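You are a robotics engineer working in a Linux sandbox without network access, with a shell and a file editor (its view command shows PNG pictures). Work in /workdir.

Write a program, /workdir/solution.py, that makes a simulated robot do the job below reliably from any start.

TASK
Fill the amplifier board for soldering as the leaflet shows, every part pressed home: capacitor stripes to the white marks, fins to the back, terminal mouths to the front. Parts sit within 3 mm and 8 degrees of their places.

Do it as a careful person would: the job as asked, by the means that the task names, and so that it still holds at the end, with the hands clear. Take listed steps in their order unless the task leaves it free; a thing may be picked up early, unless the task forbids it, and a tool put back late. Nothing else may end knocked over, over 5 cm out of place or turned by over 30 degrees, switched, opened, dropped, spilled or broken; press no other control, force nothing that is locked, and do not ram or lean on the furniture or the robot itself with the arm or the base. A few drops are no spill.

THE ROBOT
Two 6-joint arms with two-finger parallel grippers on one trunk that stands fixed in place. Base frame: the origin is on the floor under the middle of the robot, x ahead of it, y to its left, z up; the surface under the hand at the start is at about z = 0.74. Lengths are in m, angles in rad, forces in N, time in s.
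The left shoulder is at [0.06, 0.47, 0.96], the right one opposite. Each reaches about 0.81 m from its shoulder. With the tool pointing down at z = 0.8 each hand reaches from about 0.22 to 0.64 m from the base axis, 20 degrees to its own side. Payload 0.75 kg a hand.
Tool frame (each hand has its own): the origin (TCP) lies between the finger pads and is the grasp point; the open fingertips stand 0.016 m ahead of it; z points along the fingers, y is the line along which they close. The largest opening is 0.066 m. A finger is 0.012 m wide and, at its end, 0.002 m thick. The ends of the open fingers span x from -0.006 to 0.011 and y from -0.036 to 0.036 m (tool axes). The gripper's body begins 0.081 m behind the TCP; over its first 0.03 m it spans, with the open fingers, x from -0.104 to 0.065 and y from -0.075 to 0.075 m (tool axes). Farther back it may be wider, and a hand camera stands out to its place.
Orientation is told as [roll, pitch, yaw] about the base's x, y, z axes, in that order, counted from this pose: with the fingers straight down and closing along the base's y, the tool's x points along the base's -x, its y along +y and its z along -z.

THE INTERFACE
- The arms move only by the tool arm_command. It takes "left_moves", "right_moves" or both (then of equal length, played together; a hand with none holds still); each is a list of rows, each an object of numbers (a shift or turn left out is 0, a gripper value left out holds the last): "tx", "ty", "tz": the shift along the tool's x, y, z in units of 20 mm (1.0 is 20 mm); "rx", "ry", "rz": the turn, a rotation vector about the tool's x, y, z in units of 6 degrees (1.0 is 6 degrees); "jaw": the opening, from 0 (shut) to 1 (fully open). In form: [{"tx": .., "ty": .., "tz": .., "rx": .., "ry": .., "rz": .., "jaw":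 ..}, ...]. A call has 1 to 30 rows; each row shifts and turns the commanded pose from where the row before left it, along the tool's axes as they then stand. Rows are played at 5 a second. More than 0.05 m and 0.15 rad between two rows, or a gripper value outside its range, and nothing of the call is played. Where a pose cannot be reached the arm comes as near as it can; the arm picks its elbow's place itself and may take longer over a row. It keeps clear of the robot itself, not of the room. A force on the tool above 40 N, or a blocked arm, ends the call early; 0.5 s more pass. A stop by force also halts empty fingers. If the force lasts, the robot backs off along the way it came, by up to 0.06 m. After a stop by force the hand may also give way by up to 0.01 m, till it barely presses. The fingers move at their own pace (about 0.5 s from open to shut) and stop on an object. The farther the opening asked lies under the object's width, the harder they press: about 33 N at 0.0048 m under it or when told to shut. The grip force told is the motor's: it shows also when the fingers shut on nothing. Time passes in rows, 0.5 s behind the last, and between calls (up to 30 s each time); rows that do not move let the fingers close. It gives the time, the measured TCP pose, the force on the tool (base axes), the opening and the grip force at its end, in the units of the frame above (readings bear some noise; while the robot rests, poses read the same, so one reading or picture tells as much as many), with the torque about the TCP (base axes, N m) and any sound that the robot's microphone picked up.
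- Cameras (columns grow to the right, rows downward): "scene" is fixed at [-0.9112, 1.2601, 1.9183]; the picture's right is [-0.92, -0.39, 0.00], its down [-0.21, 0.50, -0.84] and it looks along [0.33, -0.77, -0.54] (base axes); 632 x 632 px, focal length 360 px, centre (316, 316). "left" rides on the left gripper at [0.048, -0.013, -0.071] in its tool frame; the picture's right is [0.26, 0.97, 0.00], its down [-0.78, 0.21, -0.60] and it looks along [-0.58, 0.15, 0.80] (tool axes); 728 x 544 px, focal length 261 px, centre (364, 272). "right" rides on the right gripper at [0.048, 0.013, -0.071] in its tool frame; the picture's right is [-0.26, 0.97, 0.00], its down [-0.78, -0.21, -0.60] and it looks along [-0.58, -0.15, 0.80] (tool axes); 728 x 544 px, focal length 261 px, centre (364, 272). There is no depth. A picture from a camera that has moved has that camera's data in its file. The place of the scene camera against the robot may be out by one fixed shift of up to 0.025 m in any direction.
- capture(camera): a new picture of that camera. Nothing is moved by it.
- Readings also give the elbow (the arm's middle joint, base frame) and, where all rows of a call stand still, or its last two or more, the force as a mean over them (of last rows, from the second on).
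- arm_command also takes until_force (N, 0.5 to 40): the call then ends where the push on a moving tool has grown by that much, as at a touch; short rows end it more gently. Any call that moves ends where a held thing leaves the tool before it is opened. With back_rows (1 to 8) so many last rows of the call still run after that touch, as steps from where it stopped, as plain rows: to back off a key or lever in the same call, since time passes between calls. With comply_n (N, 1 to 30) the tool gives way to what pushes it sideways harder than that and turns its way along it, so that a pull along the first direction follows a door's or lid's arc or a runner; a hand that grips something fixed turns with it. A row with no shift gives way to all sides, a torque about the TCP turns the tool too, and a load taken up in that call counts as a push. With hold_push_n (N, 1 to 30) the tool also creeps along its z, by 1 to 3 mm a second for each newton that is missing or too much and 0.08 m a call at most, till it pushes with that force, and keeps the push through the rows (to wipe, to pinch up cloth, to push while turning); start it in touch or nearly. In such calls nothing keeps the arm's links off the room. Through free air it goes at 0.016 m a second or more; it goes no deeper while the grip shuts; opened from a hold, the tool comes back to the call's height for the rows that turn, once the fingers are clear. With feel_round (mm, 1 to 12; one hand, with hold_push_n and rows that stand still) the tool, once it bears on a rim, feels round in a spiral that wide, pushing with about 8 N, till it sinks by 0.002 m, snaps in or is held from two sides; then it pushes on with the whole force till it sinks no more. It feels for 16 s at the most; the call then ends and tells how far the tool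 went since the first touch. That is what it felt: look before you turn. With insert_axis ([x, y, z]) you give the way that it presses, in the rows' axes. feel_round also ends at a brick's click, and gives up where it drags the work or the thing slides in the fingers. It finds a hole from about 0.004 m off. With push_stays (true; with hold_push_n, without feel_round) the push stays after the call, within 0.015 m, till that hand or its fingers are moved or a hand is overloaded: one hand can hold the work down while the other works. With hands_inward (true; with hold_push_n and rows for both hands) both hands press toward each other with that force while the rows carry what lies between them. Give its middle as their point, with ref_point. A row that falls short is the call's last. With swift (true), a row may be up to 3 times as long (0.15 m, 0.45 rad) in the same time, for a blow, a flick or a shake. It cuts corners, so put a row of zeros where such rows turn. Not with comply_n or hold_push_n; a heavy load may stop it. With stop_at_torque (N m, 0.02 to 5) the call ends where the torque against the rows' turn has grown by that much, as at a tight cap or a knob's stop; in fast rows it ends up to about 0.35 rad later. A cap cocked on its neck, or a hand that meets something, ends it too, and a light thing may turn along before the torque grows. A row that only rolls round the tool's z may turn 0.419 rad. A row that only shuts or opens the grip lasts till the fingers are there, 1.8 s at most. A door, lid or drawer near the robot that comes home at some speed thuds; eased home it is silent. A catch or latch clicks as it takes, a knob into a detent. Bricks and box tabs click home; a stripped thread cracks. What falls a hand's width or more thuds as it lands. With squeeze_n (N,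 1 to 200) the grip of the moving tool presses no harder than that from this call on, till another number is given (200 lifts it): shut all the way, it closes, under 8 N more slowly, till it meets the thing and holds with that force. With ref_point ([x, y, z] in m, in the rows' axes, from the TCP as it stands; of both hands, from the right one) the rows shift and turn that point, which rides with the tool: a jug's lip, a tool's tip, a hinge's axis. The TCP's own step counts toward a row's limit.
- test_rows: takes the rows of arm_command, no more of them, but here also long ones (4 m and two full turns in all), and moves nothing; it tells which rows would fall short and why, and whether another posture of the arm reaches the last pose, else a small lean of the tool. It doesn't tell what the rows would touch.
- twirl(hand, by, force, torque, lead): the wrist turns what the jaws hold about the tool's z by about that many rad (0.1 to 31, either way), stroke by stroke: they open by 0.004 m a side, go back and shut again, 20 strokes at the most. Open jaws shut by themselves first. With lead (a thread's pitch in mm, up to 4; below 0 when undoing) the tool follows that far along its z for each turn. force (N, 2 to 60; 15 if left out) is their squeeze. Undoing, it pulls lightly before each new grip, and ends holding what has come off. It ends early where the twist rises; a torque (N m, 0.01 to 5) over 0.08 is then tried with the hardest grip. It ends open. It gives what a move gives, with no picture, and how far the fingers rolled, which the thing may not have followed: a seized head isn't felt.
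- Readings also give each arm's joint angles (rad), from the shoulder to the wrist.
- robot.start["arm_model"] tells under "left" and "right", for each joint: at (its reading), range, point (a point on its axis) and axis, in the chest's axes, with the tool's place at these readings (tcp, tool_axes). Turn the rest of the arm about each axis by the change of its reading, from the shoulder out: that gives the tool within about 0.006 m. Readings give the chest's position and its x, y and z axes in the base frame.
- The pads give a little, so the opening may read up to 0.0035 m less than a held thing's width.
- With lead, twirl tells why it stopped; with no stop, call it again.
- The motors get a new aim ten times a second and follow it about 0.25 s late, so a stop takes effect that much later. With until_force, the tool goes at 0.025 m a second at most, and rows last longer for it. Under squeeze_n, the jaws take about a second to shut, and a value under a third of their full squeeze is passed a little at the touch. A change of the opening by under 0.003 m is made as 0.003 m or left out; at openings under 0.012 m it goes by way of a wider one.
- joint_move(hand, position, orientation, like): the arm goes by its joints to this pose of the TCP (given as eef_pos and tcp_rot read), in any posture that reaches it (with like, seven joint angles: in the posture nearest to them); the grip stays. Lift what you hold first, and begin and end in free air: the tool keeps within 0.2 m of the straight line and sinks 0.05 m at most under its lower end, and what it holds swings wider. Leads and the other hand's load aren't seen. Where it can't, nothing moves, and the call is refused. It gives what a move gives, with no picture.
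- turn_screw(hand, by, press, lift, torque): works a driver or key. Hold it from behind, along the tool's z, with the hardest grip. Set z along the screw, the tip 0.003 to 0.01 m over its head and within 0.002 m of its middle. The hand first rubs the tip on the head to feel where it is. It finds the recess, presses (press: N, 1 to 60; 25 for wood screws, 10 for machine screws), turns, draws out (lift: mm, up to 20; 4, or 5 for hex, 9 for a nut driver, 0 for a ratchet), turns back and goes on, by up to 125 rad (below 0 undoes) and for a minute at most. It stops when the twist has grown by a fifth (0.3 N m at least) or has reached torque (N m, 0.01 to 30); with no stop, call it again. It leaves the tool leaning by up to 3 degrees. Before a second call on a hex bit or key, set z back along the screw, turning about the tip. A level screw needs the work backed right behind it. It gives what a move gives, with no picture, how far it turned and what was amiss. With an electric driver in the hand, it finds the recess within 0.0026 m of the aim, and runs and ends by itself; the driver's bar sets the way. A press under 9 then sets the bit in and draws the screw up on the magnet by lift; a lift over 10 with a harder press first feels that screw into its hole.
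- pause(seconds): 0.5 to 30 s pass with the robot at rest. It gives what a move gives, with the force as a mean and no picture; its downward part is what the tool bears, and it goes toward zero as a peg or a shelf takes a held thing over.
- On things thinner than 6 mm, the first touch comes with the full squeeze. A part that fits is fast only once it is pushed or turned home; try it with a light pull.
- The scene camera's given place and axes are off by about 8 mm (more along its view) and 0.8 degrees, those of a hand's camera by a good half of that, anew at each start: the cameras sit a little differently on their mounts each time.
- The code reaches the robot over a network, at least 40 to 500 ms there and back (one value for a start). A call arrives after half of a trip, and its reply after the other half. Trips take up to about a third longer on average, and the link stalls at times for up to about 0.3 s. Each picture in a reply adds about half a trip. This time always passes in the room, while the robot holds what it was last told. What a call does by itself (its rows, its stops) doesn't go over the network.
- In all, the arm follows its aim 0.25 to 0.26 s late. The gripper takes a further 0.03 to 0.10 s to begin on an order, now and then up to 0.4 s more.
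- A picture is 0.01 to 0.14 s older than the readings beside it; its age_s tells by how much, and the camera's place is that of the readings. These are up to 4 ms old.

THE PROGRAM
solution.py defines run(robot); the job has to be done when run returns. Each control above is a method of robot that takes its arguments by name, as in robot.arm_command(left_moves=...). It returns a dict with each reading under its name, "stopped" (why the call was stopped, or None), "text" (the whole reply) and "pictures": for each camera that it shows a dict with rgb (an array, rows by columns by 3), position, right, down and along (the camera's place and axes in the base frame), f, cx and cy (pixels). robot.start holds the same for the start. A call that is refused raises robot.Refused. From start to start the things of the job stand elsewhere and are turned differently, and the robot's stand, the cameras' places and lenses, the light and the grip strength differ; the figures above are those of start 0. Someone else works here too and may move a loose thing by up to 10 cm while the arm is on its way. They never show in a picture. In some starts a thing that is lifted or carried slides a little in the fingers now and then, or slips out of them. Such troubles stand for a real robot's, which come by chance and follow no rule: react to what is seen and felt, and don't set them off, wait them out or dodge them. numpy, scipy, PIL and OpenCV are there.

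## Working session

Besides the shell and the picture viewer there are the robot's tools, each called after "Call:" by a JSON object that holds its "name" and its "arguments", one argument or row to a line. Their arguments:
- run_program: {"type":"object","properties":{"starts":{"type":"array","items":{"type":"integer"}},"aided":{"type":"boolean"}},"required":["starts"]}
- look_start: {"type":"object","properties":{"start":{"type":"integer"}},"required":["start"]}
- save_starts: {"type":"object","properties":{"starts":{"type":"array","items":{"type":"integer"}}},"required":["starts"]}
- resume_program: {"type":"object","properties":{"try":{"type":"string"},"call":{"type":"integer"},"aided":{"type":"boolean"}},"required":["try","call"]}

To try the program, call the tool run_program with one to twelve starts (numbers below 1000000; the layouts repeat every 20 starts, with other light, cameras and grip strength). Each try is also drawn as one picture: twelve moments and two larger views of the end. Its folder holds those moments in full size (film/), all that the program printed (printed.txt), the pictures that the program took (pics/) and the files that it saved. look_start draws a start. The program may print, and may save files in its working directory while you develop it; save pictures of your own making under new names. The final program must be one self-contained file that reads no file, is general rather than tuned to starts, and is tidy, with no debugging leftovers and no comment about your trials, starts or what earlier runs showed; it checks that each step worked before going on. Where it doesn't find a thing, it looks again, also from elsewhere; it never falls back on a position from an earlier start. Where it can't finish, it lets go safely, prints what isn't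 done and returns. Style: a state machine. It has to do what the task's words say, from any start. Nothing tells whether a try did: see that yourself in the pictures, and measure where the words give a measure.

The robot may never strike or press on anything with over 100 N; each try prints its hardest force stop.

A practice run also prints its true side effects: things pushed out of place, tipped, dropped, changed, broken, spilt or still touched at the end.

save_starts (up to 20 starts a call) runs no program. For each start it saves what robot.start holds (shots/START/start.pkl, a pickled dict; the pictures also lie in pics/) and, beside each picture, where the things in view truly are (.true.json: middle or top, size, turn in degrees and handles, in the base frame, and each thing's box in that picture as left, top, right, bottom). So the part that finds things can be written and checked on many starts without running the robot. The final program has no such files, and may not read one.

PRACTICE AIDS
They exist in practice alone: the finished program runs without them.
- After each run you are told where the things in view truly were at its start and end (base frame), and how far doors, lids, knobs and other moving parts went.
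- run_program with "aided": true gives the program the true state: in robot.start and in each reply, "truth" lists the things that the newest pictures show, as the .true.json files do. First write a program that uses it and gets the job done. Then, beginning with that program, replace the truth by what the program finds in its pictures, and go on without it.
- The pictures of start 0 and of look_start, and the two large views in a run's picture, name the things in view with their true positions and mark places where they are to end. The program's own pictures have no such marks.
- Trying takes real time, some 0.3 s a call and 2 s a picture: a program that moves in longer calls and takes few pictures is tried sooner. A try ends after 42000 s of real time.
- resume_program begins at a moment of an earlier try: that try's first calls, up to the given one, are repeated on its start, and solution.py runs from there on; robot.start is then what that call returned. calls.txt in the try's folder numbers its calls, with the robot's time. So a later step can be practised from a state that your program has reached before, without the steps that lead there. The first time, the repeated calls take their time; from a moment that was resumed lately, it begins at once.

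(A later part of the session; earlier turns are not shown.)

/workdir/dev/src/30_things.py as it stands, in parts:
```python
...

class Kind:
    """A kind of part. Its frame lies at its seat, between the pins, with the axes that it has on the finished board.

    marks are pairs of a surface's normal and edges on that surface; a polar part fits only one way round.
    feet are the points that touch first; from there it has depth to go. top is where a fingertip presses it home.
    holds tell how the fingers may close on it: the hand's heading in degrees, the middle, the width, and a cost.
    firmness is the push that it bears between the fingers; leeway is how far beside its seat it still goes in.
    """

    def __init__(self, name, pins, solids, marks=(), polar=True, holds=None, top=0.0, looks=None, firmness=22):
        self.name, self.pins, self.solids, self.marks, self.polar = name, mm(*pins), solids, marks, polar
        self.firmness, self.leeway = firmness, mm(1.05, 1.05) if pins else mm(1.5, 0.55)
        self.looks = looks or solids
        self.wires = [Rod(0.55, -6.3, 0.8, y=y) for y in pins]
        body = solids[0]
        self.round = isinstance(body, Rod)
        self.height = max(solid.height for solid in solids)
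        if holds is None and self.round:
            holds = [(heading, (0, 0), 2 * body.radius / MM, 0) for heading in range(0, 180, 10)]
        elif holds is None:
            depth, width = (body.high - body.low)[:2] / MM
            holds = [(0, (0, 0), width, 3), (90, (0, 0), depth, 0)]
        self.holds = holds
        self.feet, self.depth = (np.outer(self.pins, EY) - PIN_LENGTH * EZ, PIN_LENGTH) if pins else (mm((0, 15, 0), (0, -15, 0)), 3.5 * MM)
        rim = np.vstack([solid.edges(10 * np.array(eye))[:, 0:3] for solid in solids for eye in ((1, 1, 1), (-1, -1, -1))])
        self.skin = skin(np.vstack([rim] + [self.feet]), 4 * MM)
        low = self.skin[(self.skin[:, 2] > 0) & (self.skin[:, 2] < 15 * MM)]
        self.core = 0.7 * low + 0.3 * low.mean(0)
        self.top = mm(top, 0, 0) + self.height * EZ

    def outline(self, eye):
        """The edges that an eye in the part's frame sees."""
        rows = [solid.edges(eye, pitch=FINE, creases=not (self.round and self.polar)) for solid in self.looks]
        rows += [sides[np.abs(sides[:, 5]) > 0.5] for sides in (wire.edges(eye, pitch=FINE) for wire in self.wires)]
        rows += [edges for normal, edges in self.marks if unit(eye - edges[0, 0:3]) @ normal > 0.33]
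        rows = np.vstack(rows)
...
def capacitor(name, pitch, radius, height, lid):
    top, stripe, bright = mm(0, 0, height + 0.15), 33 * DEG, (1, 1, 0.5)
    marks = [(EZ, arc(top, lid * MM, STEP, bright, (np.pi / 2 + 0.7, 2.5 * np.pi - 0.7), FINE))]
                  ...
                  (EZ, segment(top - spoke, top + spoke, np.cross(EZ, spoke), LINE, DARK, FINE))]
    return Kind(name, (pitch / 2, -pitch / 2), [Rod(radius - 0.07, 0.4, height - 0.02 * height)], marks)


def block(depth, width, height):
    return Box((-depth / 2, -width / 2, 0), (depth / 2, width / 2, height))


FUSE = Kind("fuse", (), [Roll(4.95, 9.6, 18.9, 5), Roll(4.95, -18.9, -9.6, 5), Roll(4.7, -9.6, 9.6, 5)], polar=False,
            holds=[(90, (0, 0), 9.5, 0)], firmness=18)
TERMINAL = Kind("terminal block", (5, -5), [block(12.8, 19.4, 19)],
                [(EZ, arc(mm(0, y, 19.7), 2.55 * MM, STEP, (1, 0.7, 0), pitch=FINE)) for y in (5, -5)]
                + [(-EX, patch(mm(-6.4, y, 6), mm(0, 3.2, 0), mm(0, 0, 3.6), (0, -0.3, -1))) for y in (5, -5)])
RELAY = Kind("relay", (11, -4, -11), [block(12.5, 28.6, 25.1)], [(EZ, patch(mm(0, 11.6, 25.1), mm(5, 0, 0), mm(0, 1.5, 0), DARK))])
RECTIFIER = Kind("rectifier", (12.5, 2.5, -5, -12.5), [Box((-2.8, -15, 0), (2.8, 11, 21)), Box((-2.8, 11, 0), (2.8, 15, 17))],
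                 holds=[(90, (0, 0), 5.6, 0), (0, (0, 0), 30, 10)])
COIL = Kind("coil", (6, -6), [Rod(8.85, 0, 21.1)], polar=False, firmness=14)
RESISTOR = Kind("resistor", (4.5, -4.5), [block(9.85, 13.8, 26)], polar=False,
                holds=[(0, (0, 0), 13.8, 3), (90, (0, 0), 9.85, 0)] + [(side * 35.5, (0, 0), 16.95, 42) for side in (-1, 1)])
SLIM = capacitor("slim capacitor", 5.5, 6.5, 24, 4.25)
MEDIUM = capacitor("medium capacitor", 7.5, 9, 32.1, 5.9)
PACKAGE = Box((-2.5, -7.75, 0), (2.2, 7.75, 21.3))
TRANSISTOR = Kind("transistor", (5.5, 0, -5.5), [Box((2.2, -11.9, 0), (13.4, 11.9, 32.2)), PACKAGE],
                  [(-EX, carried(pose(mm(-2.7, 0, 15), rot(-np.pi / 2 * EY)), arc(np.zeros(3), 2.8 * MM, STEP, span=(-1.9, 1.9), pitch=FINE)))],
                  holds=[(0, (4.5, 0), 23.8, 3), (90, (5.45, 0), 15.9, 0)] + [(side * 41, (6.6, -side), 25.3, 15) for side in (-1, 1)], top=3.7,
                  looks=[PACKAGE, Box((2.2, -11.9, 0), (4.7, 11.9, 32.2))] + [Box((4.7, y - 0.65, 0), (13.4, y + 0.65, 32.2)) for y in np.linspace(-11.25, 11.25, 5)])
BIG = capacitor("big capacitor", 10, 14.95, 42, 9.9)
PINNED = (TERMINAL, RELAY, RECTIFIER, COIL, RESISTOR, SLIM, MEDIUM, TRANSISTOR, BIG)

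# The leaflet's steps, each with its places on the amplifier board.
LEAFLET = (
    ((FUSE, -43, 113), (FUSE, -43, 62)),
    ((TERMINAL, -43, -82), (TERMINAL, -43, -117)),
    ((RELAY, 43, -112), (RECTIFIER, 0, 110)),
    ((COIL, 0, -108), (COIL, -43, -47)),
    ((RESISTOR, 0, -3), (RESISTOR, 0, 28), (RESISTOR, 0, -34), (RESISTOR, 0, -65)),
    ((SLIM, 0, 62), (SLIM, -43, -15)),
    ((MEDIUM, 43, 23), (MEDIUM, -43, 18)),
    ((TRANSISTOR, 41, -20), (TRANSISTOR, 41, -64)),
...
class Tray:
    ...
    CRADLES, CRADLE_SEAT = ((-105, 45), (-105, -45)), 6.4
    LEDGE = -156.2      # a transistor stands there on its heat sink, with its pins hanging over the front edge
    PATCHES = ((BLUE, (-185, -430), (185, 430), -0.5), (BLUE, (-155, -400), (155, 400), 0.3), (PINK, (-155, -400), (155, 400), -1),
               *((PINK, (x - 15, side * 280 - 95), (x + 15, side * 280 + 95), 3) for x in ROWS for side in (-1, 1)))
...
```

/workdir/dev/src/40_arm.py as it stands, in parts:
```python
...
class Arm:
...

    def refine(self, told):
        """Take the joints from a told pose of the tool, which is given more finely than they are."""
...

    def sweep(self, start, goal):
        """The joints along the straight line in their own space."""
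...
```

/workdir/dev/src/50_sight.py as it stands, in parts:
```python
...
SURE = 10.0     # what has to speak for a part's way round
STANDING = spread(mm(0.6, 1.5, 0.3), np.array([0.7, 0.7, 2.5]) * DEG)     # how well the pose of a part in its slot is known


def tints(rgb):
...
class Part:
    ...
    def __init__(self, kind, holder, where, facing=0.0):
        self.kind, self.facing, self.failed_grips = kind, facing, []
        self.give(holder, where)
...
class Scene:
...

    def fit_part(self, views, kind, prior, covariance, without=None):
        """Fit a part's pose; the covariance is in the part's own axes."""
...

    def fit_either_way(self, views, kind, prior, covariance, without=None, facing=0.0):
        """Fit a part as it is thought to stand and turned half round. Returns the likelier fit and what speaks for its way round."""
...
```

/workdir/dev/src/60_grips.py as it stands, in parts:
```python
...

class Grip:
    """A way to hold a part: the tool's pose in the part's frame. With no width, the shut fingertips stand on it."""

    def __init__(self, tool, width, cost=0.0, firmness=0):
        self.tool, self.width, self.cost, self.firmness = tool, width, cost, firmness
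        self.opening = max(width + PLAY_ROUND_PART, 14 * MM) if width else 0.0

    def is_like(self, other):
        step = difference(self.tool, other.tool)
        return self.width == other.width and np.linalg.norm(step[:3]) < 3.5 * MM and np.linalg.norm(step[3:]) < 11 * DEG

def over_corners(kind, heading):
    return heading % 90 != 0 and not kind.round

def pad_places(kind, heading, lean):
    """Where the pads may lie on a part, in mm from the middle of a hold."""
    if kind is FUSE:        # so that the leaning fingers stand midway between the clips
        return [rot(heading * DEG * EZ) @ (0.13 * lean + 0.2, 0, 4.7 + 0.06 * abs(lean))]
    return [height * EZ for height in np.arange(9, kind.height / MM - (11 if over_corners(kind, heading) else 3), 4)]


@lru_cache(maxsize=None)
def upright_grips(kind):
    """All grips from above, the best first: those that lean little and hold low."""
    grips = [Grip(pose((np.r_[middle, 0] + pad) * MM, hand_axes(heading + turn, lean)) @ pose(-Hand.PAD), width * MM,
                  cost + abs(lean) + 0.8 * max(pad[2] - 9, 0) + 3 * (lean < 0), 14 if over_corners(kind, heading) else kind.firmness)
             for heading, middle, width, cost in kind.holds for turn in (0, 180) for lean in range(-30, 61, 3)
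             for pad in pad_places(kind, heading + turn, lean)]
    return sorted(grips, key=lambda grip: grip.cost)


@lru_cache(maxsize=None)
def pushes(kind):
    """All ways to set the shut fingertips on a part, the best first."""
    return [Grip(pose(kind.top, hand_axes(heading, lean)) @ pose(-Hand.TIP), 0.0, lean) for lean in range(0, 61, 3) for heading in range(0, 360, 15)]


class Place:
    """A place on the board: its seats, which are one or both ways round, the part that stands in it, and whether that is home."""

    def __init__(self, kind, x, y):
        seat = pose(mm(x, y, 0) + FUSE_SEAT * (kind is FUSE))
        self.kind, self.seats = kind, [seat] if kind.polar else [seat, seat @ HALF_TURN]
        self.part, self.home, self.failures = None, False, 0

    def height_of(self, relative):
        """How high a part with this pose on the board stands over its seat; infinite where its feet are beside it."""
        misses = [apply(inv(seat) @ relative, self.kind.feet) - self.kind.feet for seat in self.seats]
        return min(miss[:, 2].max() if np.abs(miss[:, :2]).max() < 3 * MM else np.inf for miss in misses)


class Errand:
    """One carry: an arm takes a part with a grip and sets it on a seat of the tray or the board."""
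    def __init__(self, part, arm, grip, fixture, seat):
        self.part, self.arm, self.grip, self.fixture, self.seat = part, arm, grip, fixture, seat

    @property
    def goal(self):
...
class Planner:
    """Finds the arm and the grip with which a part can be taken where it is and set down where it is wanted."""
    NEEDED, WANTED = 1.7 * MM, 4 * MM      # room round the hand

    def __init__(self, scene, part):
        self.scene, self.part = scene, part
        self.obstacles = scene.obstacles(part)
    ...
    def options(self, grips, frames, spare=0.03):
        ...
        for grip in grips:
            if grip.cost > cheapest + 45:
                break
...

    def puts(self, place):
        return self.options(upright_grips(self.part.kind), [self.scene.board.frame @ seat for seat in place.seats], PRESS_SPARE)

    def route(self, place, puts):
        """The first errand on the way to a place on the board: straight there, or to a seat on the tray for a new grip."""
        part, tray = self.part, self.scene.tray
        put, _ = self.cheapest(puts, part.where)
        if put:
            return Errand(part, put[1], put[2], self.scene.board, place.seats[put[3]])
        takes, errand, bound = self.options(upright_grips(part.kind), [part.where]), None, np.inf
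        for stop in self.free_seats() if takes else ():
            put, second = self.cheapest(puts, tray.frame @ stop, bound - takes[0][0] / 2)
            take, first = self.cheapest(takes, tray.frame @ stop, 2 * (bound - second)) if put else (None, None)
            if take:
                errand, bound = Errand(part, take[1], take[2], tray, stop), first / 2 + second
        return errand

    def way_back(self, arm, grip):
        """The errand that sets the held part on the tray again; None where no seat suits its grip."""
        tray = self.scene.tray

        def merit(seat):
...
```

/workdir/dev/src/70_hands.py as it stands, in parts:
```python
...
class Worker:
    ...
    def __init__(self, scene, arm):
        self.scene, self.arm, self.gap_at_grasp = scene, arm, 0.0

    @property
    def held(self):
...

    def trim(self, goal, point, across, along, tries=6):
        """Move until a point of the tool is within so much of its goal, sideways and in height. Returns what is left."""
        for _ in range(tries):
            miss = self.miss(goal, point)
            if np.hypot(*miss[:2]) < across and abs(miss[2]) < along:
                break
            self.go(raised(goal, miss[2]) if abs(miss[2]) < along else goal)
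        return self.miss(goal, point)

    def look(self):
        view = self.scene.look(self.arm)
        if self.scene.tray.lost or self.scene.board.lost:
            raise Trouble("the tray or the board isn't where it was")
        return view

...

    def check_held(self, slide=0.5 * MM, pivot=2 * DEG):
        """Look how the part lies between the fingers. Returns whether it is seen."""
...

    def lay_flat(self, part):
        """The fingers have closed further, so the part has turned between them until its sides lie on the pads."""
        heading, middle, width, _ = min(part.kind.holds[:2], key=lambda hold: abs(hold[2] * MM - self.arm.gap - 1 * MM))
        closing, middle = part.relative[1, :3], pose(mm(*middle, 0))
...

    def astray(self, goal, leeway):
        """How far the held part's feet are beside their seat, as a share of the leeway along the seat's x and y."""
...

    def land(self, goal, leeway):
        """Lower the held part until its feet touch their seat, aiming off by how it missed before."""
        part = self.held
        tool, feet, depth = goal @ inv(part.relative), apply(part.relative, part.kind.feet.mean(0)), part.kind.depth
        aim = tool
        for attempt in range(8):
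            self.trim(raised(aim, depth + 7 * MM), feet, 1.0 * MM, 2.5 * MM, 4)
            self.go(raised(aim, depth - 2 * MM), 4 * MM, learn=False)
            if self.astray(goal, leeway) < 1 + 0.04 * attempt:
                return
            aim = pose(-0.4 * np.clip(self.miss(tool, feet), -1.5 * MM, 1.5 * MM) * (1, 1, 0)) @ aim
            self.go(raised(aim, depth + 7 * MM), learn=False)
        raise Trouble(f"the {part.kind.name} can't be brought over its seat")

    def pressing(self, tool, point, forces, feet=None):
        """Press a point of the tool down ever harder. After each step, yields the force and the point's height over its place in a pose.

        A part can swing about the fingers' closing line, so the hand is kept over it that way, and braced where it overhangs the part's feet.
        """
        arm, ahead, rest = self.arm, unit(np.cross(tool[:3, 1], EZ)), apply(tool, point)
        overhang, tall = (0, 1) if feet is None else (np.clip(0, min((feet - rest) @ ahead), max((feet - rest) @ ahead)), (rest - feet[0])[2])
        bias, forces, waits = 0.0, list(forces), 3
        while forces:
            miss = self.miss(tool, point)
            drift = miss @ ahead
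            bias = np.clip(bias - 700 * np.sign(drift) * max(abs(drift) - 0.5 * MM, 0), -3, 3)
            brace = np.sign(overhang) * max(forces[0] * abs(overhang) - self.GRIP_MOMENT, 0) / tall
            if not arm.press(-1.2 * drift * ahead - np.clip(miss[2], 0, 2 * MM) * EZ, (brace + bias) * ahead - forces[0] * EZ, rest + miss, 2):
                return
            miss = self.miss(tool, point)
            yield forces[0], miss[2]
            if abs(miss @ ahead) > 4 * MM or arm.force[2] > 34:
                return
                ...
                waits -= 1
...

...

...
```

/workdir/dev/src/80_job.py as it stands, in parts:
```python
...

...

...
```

```bash
cd /workdir/dev; cat > e5.py <<'EOF'
from ed import *
# ---- things
between('30','class Kind:','    def outline(self, eye):\n        """The edges that an eye','''class Kind:
    """A kind of part. Its frame lies at its seat, between the pins, with the axes that it has on the finished board.

    marks are pairs of a surface's normal and edges on that surface; a polar part fits only one way round.
    feet are the points that touch first; from there it has depth to go. top is where the fingertips press it home.
    holds tell how the fingers may close on it: the hand's heading in degrees, the middle, the width, a cost, and the push it bears.
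    leeway is how far beside its seat it may land; landings are the aims of one try after another, across and along the closing line.
    """

    def __init__(self, name, pins, solids, marks=(), polar=True, holds=None, top=0.0, looks=None, firmness=26):
        self.name, self.pins, self.solids, self.marks, self.polar = name, mm(*pins), solids, marks, polar
        self.looks = looks or solids
        self.wires = [Rod(0.68, -6.3, 0.8, y=y) for y in pins]
        body = solids[0]
        self.round = isinstance(body, Rod)
        self.height = max(solid.height for solid in solids)
        if holds is None and self.round:
            holds = [(heading, (0, 0), 2 * body.radius / MM, 0, firmness) for heading in range(0, 180, 10)]
        elif holds is None:
            depth, width = (body.high - body.low)[:2] / MM
            holds = [(0, (0, 0), width, 3, firmness), (90, (0, 0), depth, 0, firmness)]
        self.holds = holds
        if pins:
            self.feet, self.depth, self.leeway = np.outer(self.pins, EY) - PIN_LENGTH * EZ, PIN_LENGTH, mm(0.7, 0.7)
            self.landings = mm((0, 0), (0, 0), (1, 0), (-1, 0), (0, 1), (0, -1))
        else:
            self.feet, self.depth, self.leeway = mm((0, 15, 0), (0, -15, 0)), 3.5 * MM, mm(1.2, 0.55)
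            self.landings = mm((0.8, 0), (-0.8, 0), (1.3, 0), (-1.3, 0), (0.4, 0), (-0.4, 0))
        rim = np.vstack([solid.edges(10 * np.array(eye))[:, 0:3] for solid in solids for eye in ((1, 1, 1), (-1, -1, -1))])
        self.skin = skin(np.vstack([rim] + [self.feet]), 4 * MM)
        low = self.skin[(self.skin[:, 2] > 0) & (self.skin[:, 2] < 15 * MM)]
        self.core = 0.7 * low + 0.3 * low.mean(0)
        self.top = mm(top, 0, 0) + self.height * EZ

''')
sub('30','mm(0, 0, height + 0.15), 33','mm(0, 0, height + 0.05), 33')
sub('30','[Rod(radius - 0.07, 0.4, height - 0.02 * height)]','[Rod(radius - 0.1, 0.4, height - 0.0005 * height ** 2)]')
between('30','def block(depth','PINNED =','''def block(depth, width, height):
    return Box((-depth / 2, -width / 2, 0), (depth / 2, width / 2, height))


def winding(radius, bottom, top):
    """The marks where a coil's copper meets its dark flanges."""
    marks = []
    for angle in np.arange(0, 360, 15) * DEG:
        for height, inward in ((bottom, EZ), (top, -EZ)):
            edges = arc(height * MM * EZ, radius * MM, STEP, (1, 0.2, -0.6), (angle - 7.5 * DEG, angle + 7.5 * DEG), FINE)
            edges[:, 6:9] = inward
            marks.append((rot(angle * EZ) @ EX, edges))
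    return marks


FUSE = Kind("fuse", (), [Roll(4.95, 9.6, 18.8, 5), Roll(4.95, -18.8, -9.6, 5), Roll(4.75, -9.6, 9.6, 5)], polar=False, holds=[(90, (0, 0), 9.5, 0, 22)])
TERMINAL = Kind("terminal block", (5, -5), [block(12.7, 19.5, 18.7)],
                [(EZ, arc(mm(0, y, 19.8), 2.75 * MM, STEP, (1, 0.7, 0), pitch=FINE)) for y in (5, -5)]
                + [(-EX, patch(mm(-6.35, y, 6), mm(0, 3.2, 0), mm(0, 0, 3.6), (0, -0.3, -1))) for y in (5, -5)])
RELAY = Kind("relay", (11, -4, -11), [block(12.5, 28.6, 25)], [(EZ, patch(mm(0, 11.4, 25.15), mm(5, 0, 0), mm(0, 1.5, 0), DARK))])
RECTIFIER = Kind("rectifier", (12.5, 2.5, -5, -12.5), [Box((-2.8, -15, 0), (2.8, 11, 20.9)), Box((-2.8, 11, 0), (2.8, 15, 17))],
                 holds=[(90, (0, 0), 5.6, 0, 26), (0, (0, 0), 30, 25, 26)])
COIL = Kind("coil", (6, -6), [Rod(8.85, 0, 21.1)], winding(8.85, 3.7, 17.9), polar=False, firmness=18)
RESISTOR = Kind("resistor", (4.5, -4.5), [block(9.85, 13.85, 26)], polar=False,
                holds=[(0, (0, 0), 13.85, 3, 26), (90, (0, 0), 9.85, 0, 26)] + [(side * 35.5, (0, 0), 16.95, 60, 14) for side in (-1, 1)])
SLIM = capacitor("slim capacitor", 5.5, 6.5, 24, 4.25)
MEDIUM = capacitor("medium capacitor", 7.5, 9, 32.1, 5.9)
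BIG = capacitor("big capacitor", 10, 15, 42.1, 9.95)
PACKAGE = Box((-2.5, -7.65, 0), (2.3, 7.65, 21.7))
TRANSISTOR = Kind("transistor", (5.5, 0, -5.5), [Box((2.3, -11.9, 0), (13.6, 11.9, 31.85)), PACKAGE],
                  [(-EX, carried(pose(mm(-3.7, 0, 16), rot(-np.pi / 2 * EY)), arc(np.zeros(3), 2.8 * MM, STEP, pitch=FINE)))], top=6,
                  holds=[(0, (4.5, 0), 23.8, 3, 26), (90, (5.55, 0), 16.1, 0, 26)] + [(side * 41, (6.6, -side), 25.3, 15, 22) for side in (-1, 1)],
                  looks=[PACKAGE, Box((2.3, -11.9, 0), (4.8, 11.9, 31.85))] + [Box((4.8, y - 0.85, 0), (13.6, y + 0.85, 31.85)) for y in np.linspace(-11.1, 11.1, 5)])
''')
sub('30','    LEDGE = -156.2      # a transistor stands there on its heat sink, with its pins hanging over the front edge\n',
        '    LEDGE = -156.2      # a transistor lands there with its pins past the front edge, and can stand on its heat sink\n    FRONT = -155.0      # where the pins touch that edge\n')
# ---- arm
sub('40','''    def sweep(self, start, goal):''','''    def creep(self, goal, point):
        """The joints that bring a point of the tool to its place in a pose nearby.

        Where the shoulder would have to rise only a little it stays: its wide play would make the tool jump.
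        """
        tool, weights = self.tool, np.array([1, 1, 0.3, 0.15, 0.15, 0.15])
        jacobian = weights[:, None] * (lever(tool[:3, :3] @ point) @ self.chain.forward(self.joints + self.bend(self.joints))[1])
        error = weights * difference(goal @ pose(point), tool @ pose(point))
        motion = np.linalg.lstsq(jacobian, error, rcond=1e-3)[0]
        if -0.008 < motion[1] < 0:
            motion = np.linalg.lstsq(jacobian * (1, 0, 1, 1, 1, 1), error, rcond=1e-3)[0]
        return self.joints + motion

    def sweep(self, start, goal):''')
# ---- sight
between('50','    def fit_part(self','    def fit_either_way','''    def fit_part(self, views, kind, prior, covariance, without=None, alike=False):
        """Fit a part's pose; the covariance is in the part's own axes. Views that show it alike count as one."""
        turn, noise = both(prior[:3, :3]), 0.6 * np.sqrt(len(views) if alike else 1)
        return fit_pose(views, self.outline_of(kind, self.around(prior, without)), prior, turn @ covariance @ turn.T, noise)

''')
# ---- grips
between('60','class Grip:','    def is_like','''class Grip:
    """A way to hold a part, or to stand on it with the fingertips: the tool's pose in the part's frame, and the opening before and after."""

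    def __init__(self, tool, width, cost=0.0, firmness=0, opening=None):
        self.tool, self.width, self.cost, self.firmness = tool, width, cost, firmness
        self.opening = max(width + PLAY_ROUND_PART, 14 * MM) if opening is None else opening
        self.lean = np.degrees(np.arcsin(-tool[2, 0]))

''')
between('60','def over_corners','class Place:','''def pad_places(kind, heading, lean):
    """Where the pads may lie on a part, in mm from the middle of a hold."""
    if kind is FUSE:        # so that the leaning fingers stand midway between the clips
        return [rot(heading * DEG * EZ) @ (0.13 * lean + 0.2, 0, 4.7 + 0.06 * abs(lean))]
    over_corners = heading % 90 != 0 and not kind.round
    return [height * EZ for height in np.arange(9, kind.height / MM - (11 if over_corners else 3), 4)]


@lru_cache(maxsize=None)
def upright_grips(kind):
    """All grips from above, the best first: those that lean little and hold low."""
    grips = [Grip(pose((np.r_[middle, 0] + pad) * MM, hand_axes(heading + turn, lean)) @ pose(-Hand.PAD), width * MM,
                  cost + abs(lean) + 0.8 * max(pad[2] - 9, 0) + 3 * (lean < 0), firmness)
             for heading, middle, width, cost, firmness in kind.holds for turn in (0, 180) for lean in range(-30, 61, 3)
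             for pad in pad_places(kind, heading + turn, lean)]
    return sorted(grips, key=lambda grip: grip.cost)


def straddle(kind, heading):
    """How far the fingers can open with both tips still well on a part's top."""
    for gap in mm(14, 9, 4.5):
        tips = kind.top - 3 * MM * EZ + np.outer((-1, 1), (gap / 2 + 1 * MM) * rot(heading * DEG * EZ) @ EY)
        if (np.min([solid.distance(tips) for solid in kind.solids], axis=0) < -2.6 * MM).all():
            return gap
    return 0.0


@lru_cache(maxsize=None)
def pushes(kind):
    """All ways to set the fingertips on a part, the best first: far apart along its row of pins, so that it stays level."""
    grips = [Grip(pose(kind.top, hand_axes(heading, lean)) @ pose(-Hand.TIP), gap, lean + 15 * abs(np.sin(heading * DEG)) + 2 * (14 - gap / MM), opening=gap)
             for heading in range(0, 360, 15) for gap in [straddle(kind, heading)] for lean in range(0, 61, 3)]
    return sorted(grips, key=lambda grip: grip.cost)


''')
between('60','    def height_of(self','class Errand:','''    def seat_for(self, relative):
        """The seat that a part with this pose on the board is turned toward."""
        return max(self.seats, key=lambda seat: seat[:3, 0] @ relative[:3, 0])

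    def height_of(self, relative):
        """How high a part with this pose on the board stands over its seat; infinite where its feet are beside it."""
        miss = apply(inv(self.seat_for(relative)) @ relative, self.kind.feet) - self.kind.feet
        return miss[:, 2].max() if np.abs(miss[:, :2]).max() < 3 * MM else np.inf


''')
sub('60','''        self.part, self.arm, self.grip, self.fixture, self.seat = part, arm, grip, fixture, seat
''','''        self.part, self.arm, self.grip, self.fixture, self.seat = part, arm, grip, fixture, seat
        self.landings = 0
''')
between('60','    def puts(self','    def way_back','''    def puts(self, place):
        """The options at a place. Where the hand leans back, its camera sees only the part's top and not how the part hangs."""
        kind = self.part.kind
        grips = [Grip(grip.tool, grip.width, grip.cost + 2.5 * max(9 - grip.lean, 0) * (kind is not FUSE), grip.firmness) for grip in upright_grips(kind)]
        return self.options(sorted(grips, key=lambda grip: grip.cost), [self.scene.board.frame @ seat for seat in place.seats], PRESS_SPARE)

    def route(self, place, puts):
        """The first errand on the way to a place on the board: straight there, or to a seat on the tray for a better grip."""
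        part, tray = self.part, self.scene.tray
        put, bound = self.cheapest(puts, part.where)
        errand = put and Errand(part, put[1], put[2], self.scene.board, place.seats[put[3]])
        bound -= self.DETOUR * (1 + 2 * part.set_downs)
        takes = self.options(upright_grips(part.kind), [part.where]) if puts and bound > puts[0][0] else []
        for stop in self.free_seats() if takes else ():
            put, second = self.cheapest(puts, tray.frame @ stop, bound - takes[0][0] / 2)
            take, first = self.cheapest(takes, tray.frame @ stop, 2 * (bound - second)) if put else (None, None)
            if take:
                errand, bound = Errand(part, take[1], take[2], tray, stop), first / 2 + second
        return errand

''')
sub('60','''room round the hand

''','''room round the hand
    DETOUR = 25                            # the cost of setting a part down on the way

''')
sub('60','if grip.cost > cheapest + 45:','if grip.cost > cheapest + 70:')
sub('50','self.kind, self.facing, self.failed_grips = kind, facing, []','self.kind, self.facing, self.failed_grips, self.set_downs = kind, facing, [], 0')
# ---- hands
sub('70','''        self.scene, self.arm, self.gap_at_grasp = scene, arm, 0.0
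''','''        self.scene, self.arm, self.gap_at_grasp = scene, arm, 0.0
        self.hold, self.views = None, []        # how the part was thought to be held, with its doubt, and the views of it since
''')
between('70','    def trim(self','    def look(self)','''    def trim(self, goal, point, across, along, tries=6):
        """Move until a point of the tool is within so much of its goal sideways, and no more than so much over it. Returns what is left."""
        for _ in range(tries):
            miss = self.miss(goal, point)
            if np.hypot(*miss[:2]) < across and miss[2] < along:
                break
            level = raised(goal, miss[2]) if miss[2] < along else goal
            if np.linalg.norm(self.miss(level, point)) > 6 * MM:
                self.go(level)
            elif not self.arm.follow([self.arm.creep(level, point)]):
                raise Trouble("the arm was stopped")
        return self.miss(goal, point)

''')
between('70','    def check_held(self','    def lay_flat','''    def doubt_hold(self, slide, pivot):
        """Measure anew how the part is held; it may have slid and swung by about so much."""
        relative = self.held.relative
        slope = both(relative[:3, :3].T) @ lever(relative[:3, 3] - Hand.PAD)
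        self.hold, self.views = (relative, slope @ spread((slide, 0.4 * MM, slide), (1.5 * DEG, pivot, 1.5 * DEG)) @ slope.T), []

    def fit_held(self, views):
        """Fit the held part to views with different backgrounds. Returns its pose, and how well the last view agrees with that."""
        part, (relative, doubt) = self.held, self.hold
        for view in views:
            view.camera = self.arm.tool @ self.arm.mount
        frame = self.scene.fit_part(views, part.kind, self.arm.tool @ relative, doubt, part, alike=True).frame
        return frame, self.scene.fit_part(views[-1:], part.kind, frame, spread(0.1 * MM, 0.3 * DEG), part).agreement

    def check_held(self):
        """Look how the part lies between the fingers. Returns whether it is seen."""
        arm, part = self.arm, self.held
        if arm.gap < 2 * MM:
            raise Trouble(f"the {part.kind.name} has left the fingers")
        if arm.gap < self.gap_at_grasp - 1.0 * MM and not part.kind.round:
            self.lay_flat(part)
            self.doubt_hold(2 * MM, 5 * DEG)
        view = self.look()
        frame, agreement = self.fit_held(self.views[-3:] + [view])
        if agreement < 0.55:        # it may have slid
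            before = self.hold, self.views
            self.doubt_hold(3 * MM, 10 * DEG)
            slid, better = self.fit_held([view])
            if better > agreement + 0.1:
                frame, agreement = slid, better
            else:
                self.hold, self.views = before
        if agreement > SEEN:
            self.views.append(view)
            part.give(arm, frame)
        return agreement > SEEN

''')
sub('70','heading, middle, width, _ = min(','heading, middle, *_ = min(')
between('70','    def astray(self','    def ease(self','''    def land(self, tool, point, height, leeway):
        """Lower a point of the tool to a height over its place in a pose, aiming off by how it missed before.

        leeway holds the misses that are allowed, as two vectors in its columns.
        """
        aim = tool
        for attempt in range(12):
            self.trim(raised(aim, height + 8 * MM), point, 0.8 * MM, 2.5 * MM, 4)
            self.go(raised(aim, height), 4 * MM, learn=False)
            miss = self.miss(tool, point) * (1, 1, 0)
            if np.linalg.norm(np.linalg.pinv(leeway) @ miss) < 1 + 0.07 * attempt:
                return
            aim = pose(-0.45 * np.clip(miss, -1.5 * MM, 1.5 * MM)) @ aim
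            self.go(raised(aim, height + 11 * MM), learn=False)
        raise Trouble("the hand can't be brought down where it is wanted")

    def land_held(self, goal, leeway):
        """Lower the held part until its feet touch, within a leeway along the x and y of its goal."""
        part = self.held
        self.land(goal @ inv(part.relative), apply(part.relative, part.kind.feet.mean(0)), part.kind.depth - 2 * MM, goal[:3, :2] * leeway)

    def sink(self, goal):
        """Lower the landed part onto a seat that takes no force. Returns the height that it was left at."""
        tool = goal @ inv(self.held.relative)
        self.go(raised(tool, -2 * MM), 3 * MM, learn=False)
        if self.miss(tool, Hand.PAD)[2] > 0:
            self.go(raised(tool, -3 * MM), 3 * MM, learn=False)
        return self.miss(tool, Hand.PAD)[2]

    def pressing(self, tool, point, forces, drag, feet=None):
        """Press a point of the tool down ever harder. After each step, yields the force and the point's height over its place in a pose.

        The point is kept over that place, which moves by drag once it bears on the part. A held part can swing about
        the fingers' closing line, so the hand is braced where it overhangs the part's feet.
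        """
        arm, ahead, start = self.arm, unit(np.cross(tool[:3, 1], EZ)), apply(tool, point)
        overhang, tall = (0, 1) if feet is None else (np.clip(0, min((feet - start) @ ahead), max((feet - start) @ ahead)), (start - feet[0])[2])
        rest, bias, forces, waits = start, 0.0, list(forces), 3
        while forces:
            miss = apply(arm.tool, point) - rest
            bias = np.clip(bias - 700 * np.sign(miss @ ahead) * max(abs(miss @ ahead) - 0.5 * MM, 0), -3, 3)
            brace = np.sign(overhang) * max(forces[0] * abs(overhang) - self.GRIP_MOMENT, 0) / tall
            shift = -np.r_[1.2 * miss[:2], np.clip(miss[2], 0, 2 * MM)]
            if not arm.press(shift, (brace + bias) * ahead - forces[0] * EZ, rest + miss, 2):
                return
            rest = start + drag
            miss = apply(arm.tool, point) - rest
            yield forces[0], miss[2]
            if np.hypot(*miss[:2]) > 3 * MM + np.linalg.norm(drag) or arm.force[2] > 34:
                return
            if abs(miss @ ahead) > 1.5 * MM and waits:
                waits -= 1
            else:
                forces.pop(0)

    def press(self, goal, forces, drag, done):
        """Press the landed part until done() holds, or it stands on its pins, or the fingers slide on it. Returns whether it gave way."""
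        part, heights, blocked = self.held, [], True
        for force, height in self.pressing(goal @ inv(part.relative), Hand.PAD, forces, drag, apply(goal, part.kind.feet)):
            heights.append(height)
            blocked = height > part.kind.depth / 2 and heights[0] - height < 0.09 * MM * max(force - forces[0], 5)
            if done() or blocked and force > forces[0] or height < -2.5 * MM:
                break
        self.ease()
        return not blocked

    def push(self, tool, forces, aside, done):
        """Push a part whose top leans aside with the fingertips, which are to end at this pose, until done() holds. Returns the last force."""
        force, start = 0, pose(0.6 * aside) @ tool
        self.land(start, Hand.TIP, 0.0, np.eye(3, 2) * 1.1 * MM)
        for force, height in self.pressing(start, Hand.TIP, forces, -0.6 * aside):
            if done() or height < -4 * MM:
                break
        self.ease()
        return force

''')
# ---- job
sub('80','''    INSERT = auto()
''','''    INSERT = auto()         # set the pins into their holes
    PRESS = auto()
''')
sub('80','(5, 10, 14, 18, 22), (5,','(5, 10, 14, 18, 22, 26), (5,')
between('80','''        worker.rise(12 * MM, 4 * MM)
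''','    def true_grip','''        if part is self.place.part:
            return State.PRESS
        worker.doubt_hold(0.8 * MM, 2 * DEG)
        worker.rise(12 * MM, 4 * MM)
        worker.rise(self.hover() - 12 * MM)
        self.check_grip()
        return State.CARRY

''')
sub('80','def check_grip(self, *doubts)','def check_grip(self)')
sub('80','self.worker.check_held(*doubts)','self.worker.check_held()')
between('80','    def land(self, leeway)','    # when things go wrong','''    def land(self, goal, leeway):
        """Look at the part just over its seat, twice where its hold is in doubt, and land it there or this much beside it."""
        errand, worker = self.errand, self.worker
        for height in mm(12, 20, 12):
            worker.go(raised(errand.goal @ inv(errand.part.relative), errand.part.kind.depth + height), 8 * MM)
            self.check_grip()
            if len(worker.views) > 1:
                break
        worker.land_held(goal(), leeway)

    def set_down(self):
        errand = self.errand
        rest = errand.seat.copy()
        rest[0, 3] = max(rest[0, 3], Tray.FRONT * MM)
        for low_enough in mm(2.5, 2.5, 3, 3.5, 4):
            self.land(lambda: errand.goal, mm(0.65, 3))
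            if self.worker.sink(errand.fixture.frame @ rest) < low_enough:
                errand.part.give(errand.fixture, errand.fixture.frame @ rest)
                errand.part.set_downs += 1
                return State.RELEASE
            self.worker.doubt_hold(1.5 * MM, 3 * DEG)
        raise Trouble(f"the {errand.part.kind.name} doesn't go into its slot")

    def aim(self):
        """The shift from where the seat seems to be to where this try's landing is meant to be."""
        closing = unit(self.errand.arm.tool[:3, 1] * (1, 1, 0))
        return self.errand.part.kind.landings[self.errand.landings] @ (np.cross(closing, EZ), closing)

    def insert(self):
        errand = self.errand
        if errand.landings == len(errand.part.kind.landings):
            errand.part.facing = 0.0
            raise Trouble(f"the {errand.part.kind.name} doesn't go in")
        self.land(lambda: pose(self.aim()) @ errand.goal, errand.part.kind.leeway)
        return State.PRESS

    def press(self):
        """Press the part in between the fingers. A fuse lands with one end on a clip's end stop and is drawn off that, against the other one."""
        errand, worker, place, board = self.errand, self.worker, self.place, self.scene.board
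        part, arm = errand.part, errand.arm
        forces = [force for force in self.GRIP_FORCES if force <= errand.grip.firmness]
        arm.sounds = ""
        gave_way = worker.press(pose(self.aim()) @ errand.goal, forces, -2 * MM * unit(self.aim()) * (part.kind is FUSE), arm.snapped)
        errand.landings += 1
        if not arm.snapped():
            part.give(arm, raised(part.where, max(1 * MM - (inv(errand.goal) @ part.where)[2, 3], 0)))     # the fingers may have slid down on it
            worker.doubt_hold(2 * MM, 4 * DEG)
            seen, relative = worker.check_held(), inv(board.frame) @ part.where
            level = abs(relative[2, 1]) < (1.5 if part.kind is FUSE else 10) * DEG
            if gave_way and seen and level and place.height_of(relative) < 0.6 * part.kind.depth:
                place.part = part
        if arm.snapped():
            self.note_home(part, errand.seat)
        elif place.part is part:
            place.failures += 1
            part.give(board, part.where)
        return State.RELEASE if place.part is part else State.INSERT

    def note_home(self, part, seat):
        self.place.part, self.place.home, self.troubles = part, True, 0
        part.give(self.scene.board, self.scene.board.frame @ seat)

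    def release(self):
        part, worker = self.errand.part, self.worker
        part.failed_grips.clear()
        worker.open()
        worker.rise(self.hover())
        self.check_standing(part, LEANING if self.place.part is part else STANDING)
        return State.CHOOSE

    def check_standing(self, part, doubt):
        """Look whether a part stands where it was left."""
        if not self.worker.spot(part, doubt) and not self.look_closely(part, doubt) and not self.place.home:
            self.forget(part)
            raise Trouble(f"the {part.kind.name} isn't seen where it was left")

    def push(self):
        """Push a part home that stands in its holes: by turns with the fingertips on its top and with a new grip."""
        place, part, board = self.place, self.place.part, self.scene.board
        seat, by_grip = place.seat_for(part.relative), (place.failures + (part.kind is TRANSISTOR)) % 3 == 0
        if by_grip and part.kind is FUSE:       # it has to be lifted off the end stop
            place.part = None
            return State.CHOOSE
        goal, planner = board.frame @ seat, Planner(self.scene, part)
        options = planner.options(upright_grips(part.kind) if by_grip else pushes(part.kind), [goal], PRESS_SPARE)
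        if not options:
            raise Trouble(f"the fingers can't get at the {part.kind.name}")
        _, arm, grip, _ = options[min(4 * (place.failures // 3), len(options) - 1)]
        self.errand, worker = Errand(part, arm, grip, board, seat), self.use(arm)
        worker.travel(raised(goal @ grip.tool, self.hover()), planner.widest_opening(arm, grip) if by_grip else grip.opening)
        self.check_standing(part, LEANING)
        if by_grip:
            part.give(board, raised(goal, np.clip((inv(goal) @ part.where)[2, 3], 0, part.kind.depth)))        # the fingers will set it upright
            return State.GRASP
        arm.sounds = ""
        force = worker.push(goal @ grip.tool, self.PUSH_FORCES, (apply(part.where, part.kind.top) - apply(goal, part.kind.top)) * (1, 1, 0), arm.snapped)
        worker.rise(self.hover())
        if arm.snapped():
            self.note_home(part, seat)
        self.check_standing(part, LEANING)
        if not place.home and (force < 26 or place.height_of(part.relative) > 0.8 * MM):
            raise Trouble(f"the {part.kind.name} isn't home")
        self.note_home(part, seat)
        return State.CHOOSE

''')
sub('80','''        if worker.held and worker.arm.gap < 2 * MM:
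            self.forget(worker.held)
''','''        if worker.held and worker.arm.gap < 2 * MM:
            self.forget(worker.held)
        if worker.held and worker.held is self.place.part:      # pulling it out would tear the board from its holder
            worker.held.give(scene.board, worker.held.where)
''')
between('80','''        for place in self.places:
            part = place.part
''','        return State.CHOOSE if self.open_places()','''        for place in self.places:
            part = place.part
            if part and not (scene.spot(scene.nearest_views(views, part.where), part, LEANING) and place.height_of(part.relative) < 2.5 * MM):
                part.give(scene.board, scene.board.frame @ place.seat_for(part.relative))
                if not self.look_closely(part, LEANING):
                    self.forget(part)
                elif place.height_of(part.relative) > 2.5 * MM:
                    place.home = False
''')
sub('80','scene, views, doubt = self.scene, [], spread(mm(0.6, 0.6, 1.0), 1.5 * DEG)','scene, views = self.scene, []')
sub('50','how well the pose of a part in its slot is known\n','how well the pose of a part in its slot is known\nLEANING = spread(mm(0.6, 0.6, 1.2), 2 * DEG)                               # and that of one in its holes\n')
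sub('40','''    def refine(self, told):''','''    def snapped(self):
        return "snap" in self.sounds

    def refine(self, told):''')
EOF
python3 e5.py && ./mk.sh && cat pl2.py
```

```text
from core import *
import pickle,time
exec(open('xlib.py').read().split('class Rec')[0])
class Fake:
    start=pickle.load(open('../shots/2/start.pkl','rb')); Refused=Exception
sc=Scene(Fake()); sc.tray.rough=pose((.565,0,.752)); sc.board.rough=pose((.574,0,.7918))
sc.parts=[Part(k,sc.tray,pose((x,y,.7645 if k is not FUSE else .7584),rot(EZ*np.pi*f))) for k,x,y,f in LAYOUT]
def desc(g):
    R=g.tool[:3,:3]; return 'heading %4.0f lean %3.0f h %2.0f w %2.0f'%(np.degrees(np.arctan2(-R[0,1],R[1,1])),np.degrees(np.arcsin(R[2,0]*-1)),apply(g.tool,Hand.PAD)[2]*1e3,g.width*1e3)
if __name__=='__main__':
  for step in LEAFLET:
    places=[Place(*p) for p in step]
    while places:
        kind=places[0].kind; t=time.time()
        e=next_errand(sc,[p for p in places if p.kind is kind],[p for p in sc.parts if p.kind is kind and p.holder is sc.tray]); part=e.part; P=Planner(sc,part)
        print('%-17s'%kind.name,places[0].seats[0][:2,3],part.where[:2,3],e.arm.name,desc(e.grip),'->',e.goal[:2,3],e.goal[0,0].round(),'costs %.0f %.0f %.0f'%(e.grip.cost,P.cost(e.arm,e.grip,part.where),P.cost(e.arm,e.grip,e.goal)),'t %.0f'%(time.time()-t),flush=True)
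        part.give(e.fixture,e.goal)
        if e.fixture is sc.board:
            o=P.options(pushes(kind),[e.goal],PRESS_SPARE); print('      push',o[0][1].name,desc(o[0][2]),round(o[0][0]),len(o)); places.pop(0)
```

```bash
cd /workdir/dev; cat > e6.py <<'EOF'
from ed import *
sub('80','def land(self, goal, leeway):','def land(self, aside, leeway):')
sub('80','and land it there or this much beside it."""','and land it there or so much aside."""')
sub('80','worker.land_held(goal(), leeway)','worker.land_held(pose(aside) @ errand.goal, leeway)')
sub('80','self.land(lambda: errand.goal, mm(0.65, 3))','self.land(np.zeros(3), mm(0.65, 3))')
sub('80','self.land(lambda: pose(self.aim()) @ errand.goal, errand.part.kind.leeway)','self.land(self.aim(), errand.part.kind.leeway)')
sub('80','''        seat, by_grip = place.seat_for(part.relative), (place.failures + (part.kind is TRANSISTOR)) % 3 == 0
''','''        seat, by_grip = place.seat_for(part.relative), place.pushes % 3 == (0 if part.kind is TRANSISTOR else 2)
        place.pushes += 1
''')
sub('80','options[min(4 * (place.failures // 3), len(options) - 1)]','options[min(2 * (place.pushes - 1), len(options) - 1)]')
sub('60','self.part, self.home, self.failures = None, False, 0','self.part, self.home, self.failures, self.pushes = None, False, 0, 0')
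sub('70','self.land(start, Hand.TIP, 0.0,','self.land(start, Hand.TIP, 0.5 * MM,')
sub('80','''        if np.linalg.norm(worker.trim(goal, Hand.PAD, 1.0 * MM, 1.5 * MM)) > 3.5 * MM:
''','''        miss = worker.trim(goal, Hand.PAD, 1.0 * MM, 1.5 * MM)
        if np.hypot(*miss[:2]) > 2.5 * MM or miss[2] > 3 * MM:
''')
EOF
python3 e6.py && ./mk.sh && time python3 pl2.py
```

```text
fuse              [-0.04  0.11] [0.46 0.04] left heading  -90 lean   9 h  5 w 10 -> [0.53 0.11] 1.0 costs 9 0 9 t 1
      push left heading   -0 lean   9 h 15 w  9 25 214
fuse              [-0.04  0.06] [ 0.46 -0.04] left heading  -90 lean  24 h  6 w 10 -> [0.46 0.04] 1.0 costs 24 19 6 t 1
fuse              [-0.04  0.06] [0.46 0.04] left heading  -90 lean  18 h  6 w 10 -> [0.53 0.06] 1.0 costs 18 1 18 t 0
      push left heading   -0 lean  21 h 16 w  9 37 158
terminal block    [-0.04 -0.08] [ 0.49 -0.21] right heading   -0 lean  15 h 13 w 20 -> [ 0.53 -0.08] 1.0 costs 21 0 0 t 1
      push right heading   -0 lean  15 h 24 w  9 27 181
terminal block    [-0.04 -0.12] [ 0.56 -0.28] right heading   90 lean   9 h  9 w 13 -> [ 0.53 -0.12] 1.0 costs 9 4 1 t 1
      push right heading   -0 lean   9 h 24 w  9 19 229
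relay             [ 0.04 -0.11] [ 0.64 -0.28] right heading   -0 lean  -9 h  9 w 29 -> [ 0.56 -0.3 ] 1.0 costs 15 4 0 t 1
relay             [ 0.04 -0.11] [ 0.56 -0.3 ] right heading   -0 lean  33 h 17 w 29 -> [ 0.62 -0.11] 1.0 costs 42 1 0 t 0
      push right heading   15 lean  27 h 31 w 14 33 77
rectifier         [0.   0.11] [0.49 0.35] left heading  -90 lean  30 h 13 w  6 -> [0.57 0.11] 1.0 costs 33 1 2 t 1
      push left heading   -0 lean  21 h 27 w 14 21 109
coil              [ 0.   -0.11] [ 0.56 -0.21] right heading   30 lean  18 h 13 w 18 -> [ 0.57 -0.11] 1.0 costs 21 0 0 t 14
      push right heading   -0 lean  21 h 27 w  9 31 125
coil              [-0.04 -0.05] [0.56 0.35] left heading  -50 lean  36 h 13 w 18 -> [ 0.53 -0.05] 1.0 costs 39 1 3 t 7
      push right heading   15 lean  21 h 27 w  9 35 162
resistor          [ 0. -0.] [0.56 0.28] left heading  -36 lean  33 h 13 w 17 -> [ 0.57 -0.  ] 1.0 costs 96 0 11 t 6
      push right heading   30 lean  36 h 32 w  5 64 90
resistor          [0.   0.03] [0.49 0.21] left heading   -0 lean  45 h 13 w 14 -> [0.57 0.03] 1.0 costs 51 1 3 t 3
      push left heading  -15 lean  36 h 32 w  5 59 95
resistor          [ 0.   -0.03] [ 0.49 -0.28] right heading   -0 lean  42 h 13 w 14 -> [ 0.57 -0.03] 1.0 costs 48 1 3 t 2
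      push right heading   30 lean  30 h 32 w  5 57 94
resistor          [ 0.   -0.07] [ 0.56 -0.35] right heading   -0 lean  30 h 13 w 14 -> [ 0.57 -0.07] 1.0 costs 36 0 6 t 1
      push right heading   15 lean  27 h 32 w  5 50 102
slim capacitor    [0.   0.06] [0.49 0.28] left heading  -40 lean  24 h 13 w 13 -> [0.57 0.06] 1.0 costs 27 1 0 t 6
      push left heading  -15 lean  27 h 30 w  5 50 101
slim capacitor    [-0.04 -0.01] [ 0.49 -0.35] right heading   60 lean  24 h 13 w 13 -> [ 0.53 -0.01] 1.0 costs 27 1 2 t 4
      push right heading   15 lean  27 h 30 w  5 53 155
medium capacitor  [0.04 0.02] [0.56 0.21] left heading  -50 lean  42 h 21 w 18 -> [0.62 0.02] 1.0 costs 52 1 3 t 8
      push left heading  -30 lean  42 h 37 w  9 61 41
medium capacitor  [-0.04  0.02] [ 0.64 -0.35] right heading   60 lean  33 h 17 w 18 -> [0.53 0.02] 1.0 costs 39 1 0 t 6
      push left heading  -15 lean  27 h 37 w  9 43 157
transistor        [ 0.04 -0.02] [0.64 0.28] left heading   -0 lean  12 h 13 w 24 -> [0.41 0.04] 1.0 costs 18 2 1 t 3
transistor        [ 0.04 -0.02] [0.41 0.04] right heading   41 lean  39 h 13 w 25 -> [ 0.61 -0.02] 1.0 costs 57 0 12 t 1
      push right heading   15 lean  51 h 37 w  5 74 35
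transistor        [ 0.04 -0.06] [ 0.64 -0.21] right heading   -0 lean  42 h 13 w 24 -> [ 0.61 -0.06] 1.0 costs 48 1 9 t 0
      push right heading   -0 lean  48 h 37 w 14 49 49
big capacitor     [0.04 0.07] [0.64 0.35] left heading  -50 lean  -6 h  9 w 30 -> [0.56 0.35] 1.0 costs 9 1 0 t 28
big capacitor     [0.04 0.07] [0.64 0.21] left heading  -30 lean  33 h 13 w 30 -> [0.62 0.07] 1.0 costs 36 0 2 t 8
      push left heading  -15 lean  36 h 47 w 14 43 50
big capacitor     [0.04 0.11] [0.56 0.35] left heading  -20 lean  27 h 13 w 30 -> [0.62 0.11] 1.0 costs 30 0 0 t 5
      push left heading   -0 lean  33 h 47 w 14 33 81
real	2m0.114s
user	1m59.157s
sys	0m0.109s
```

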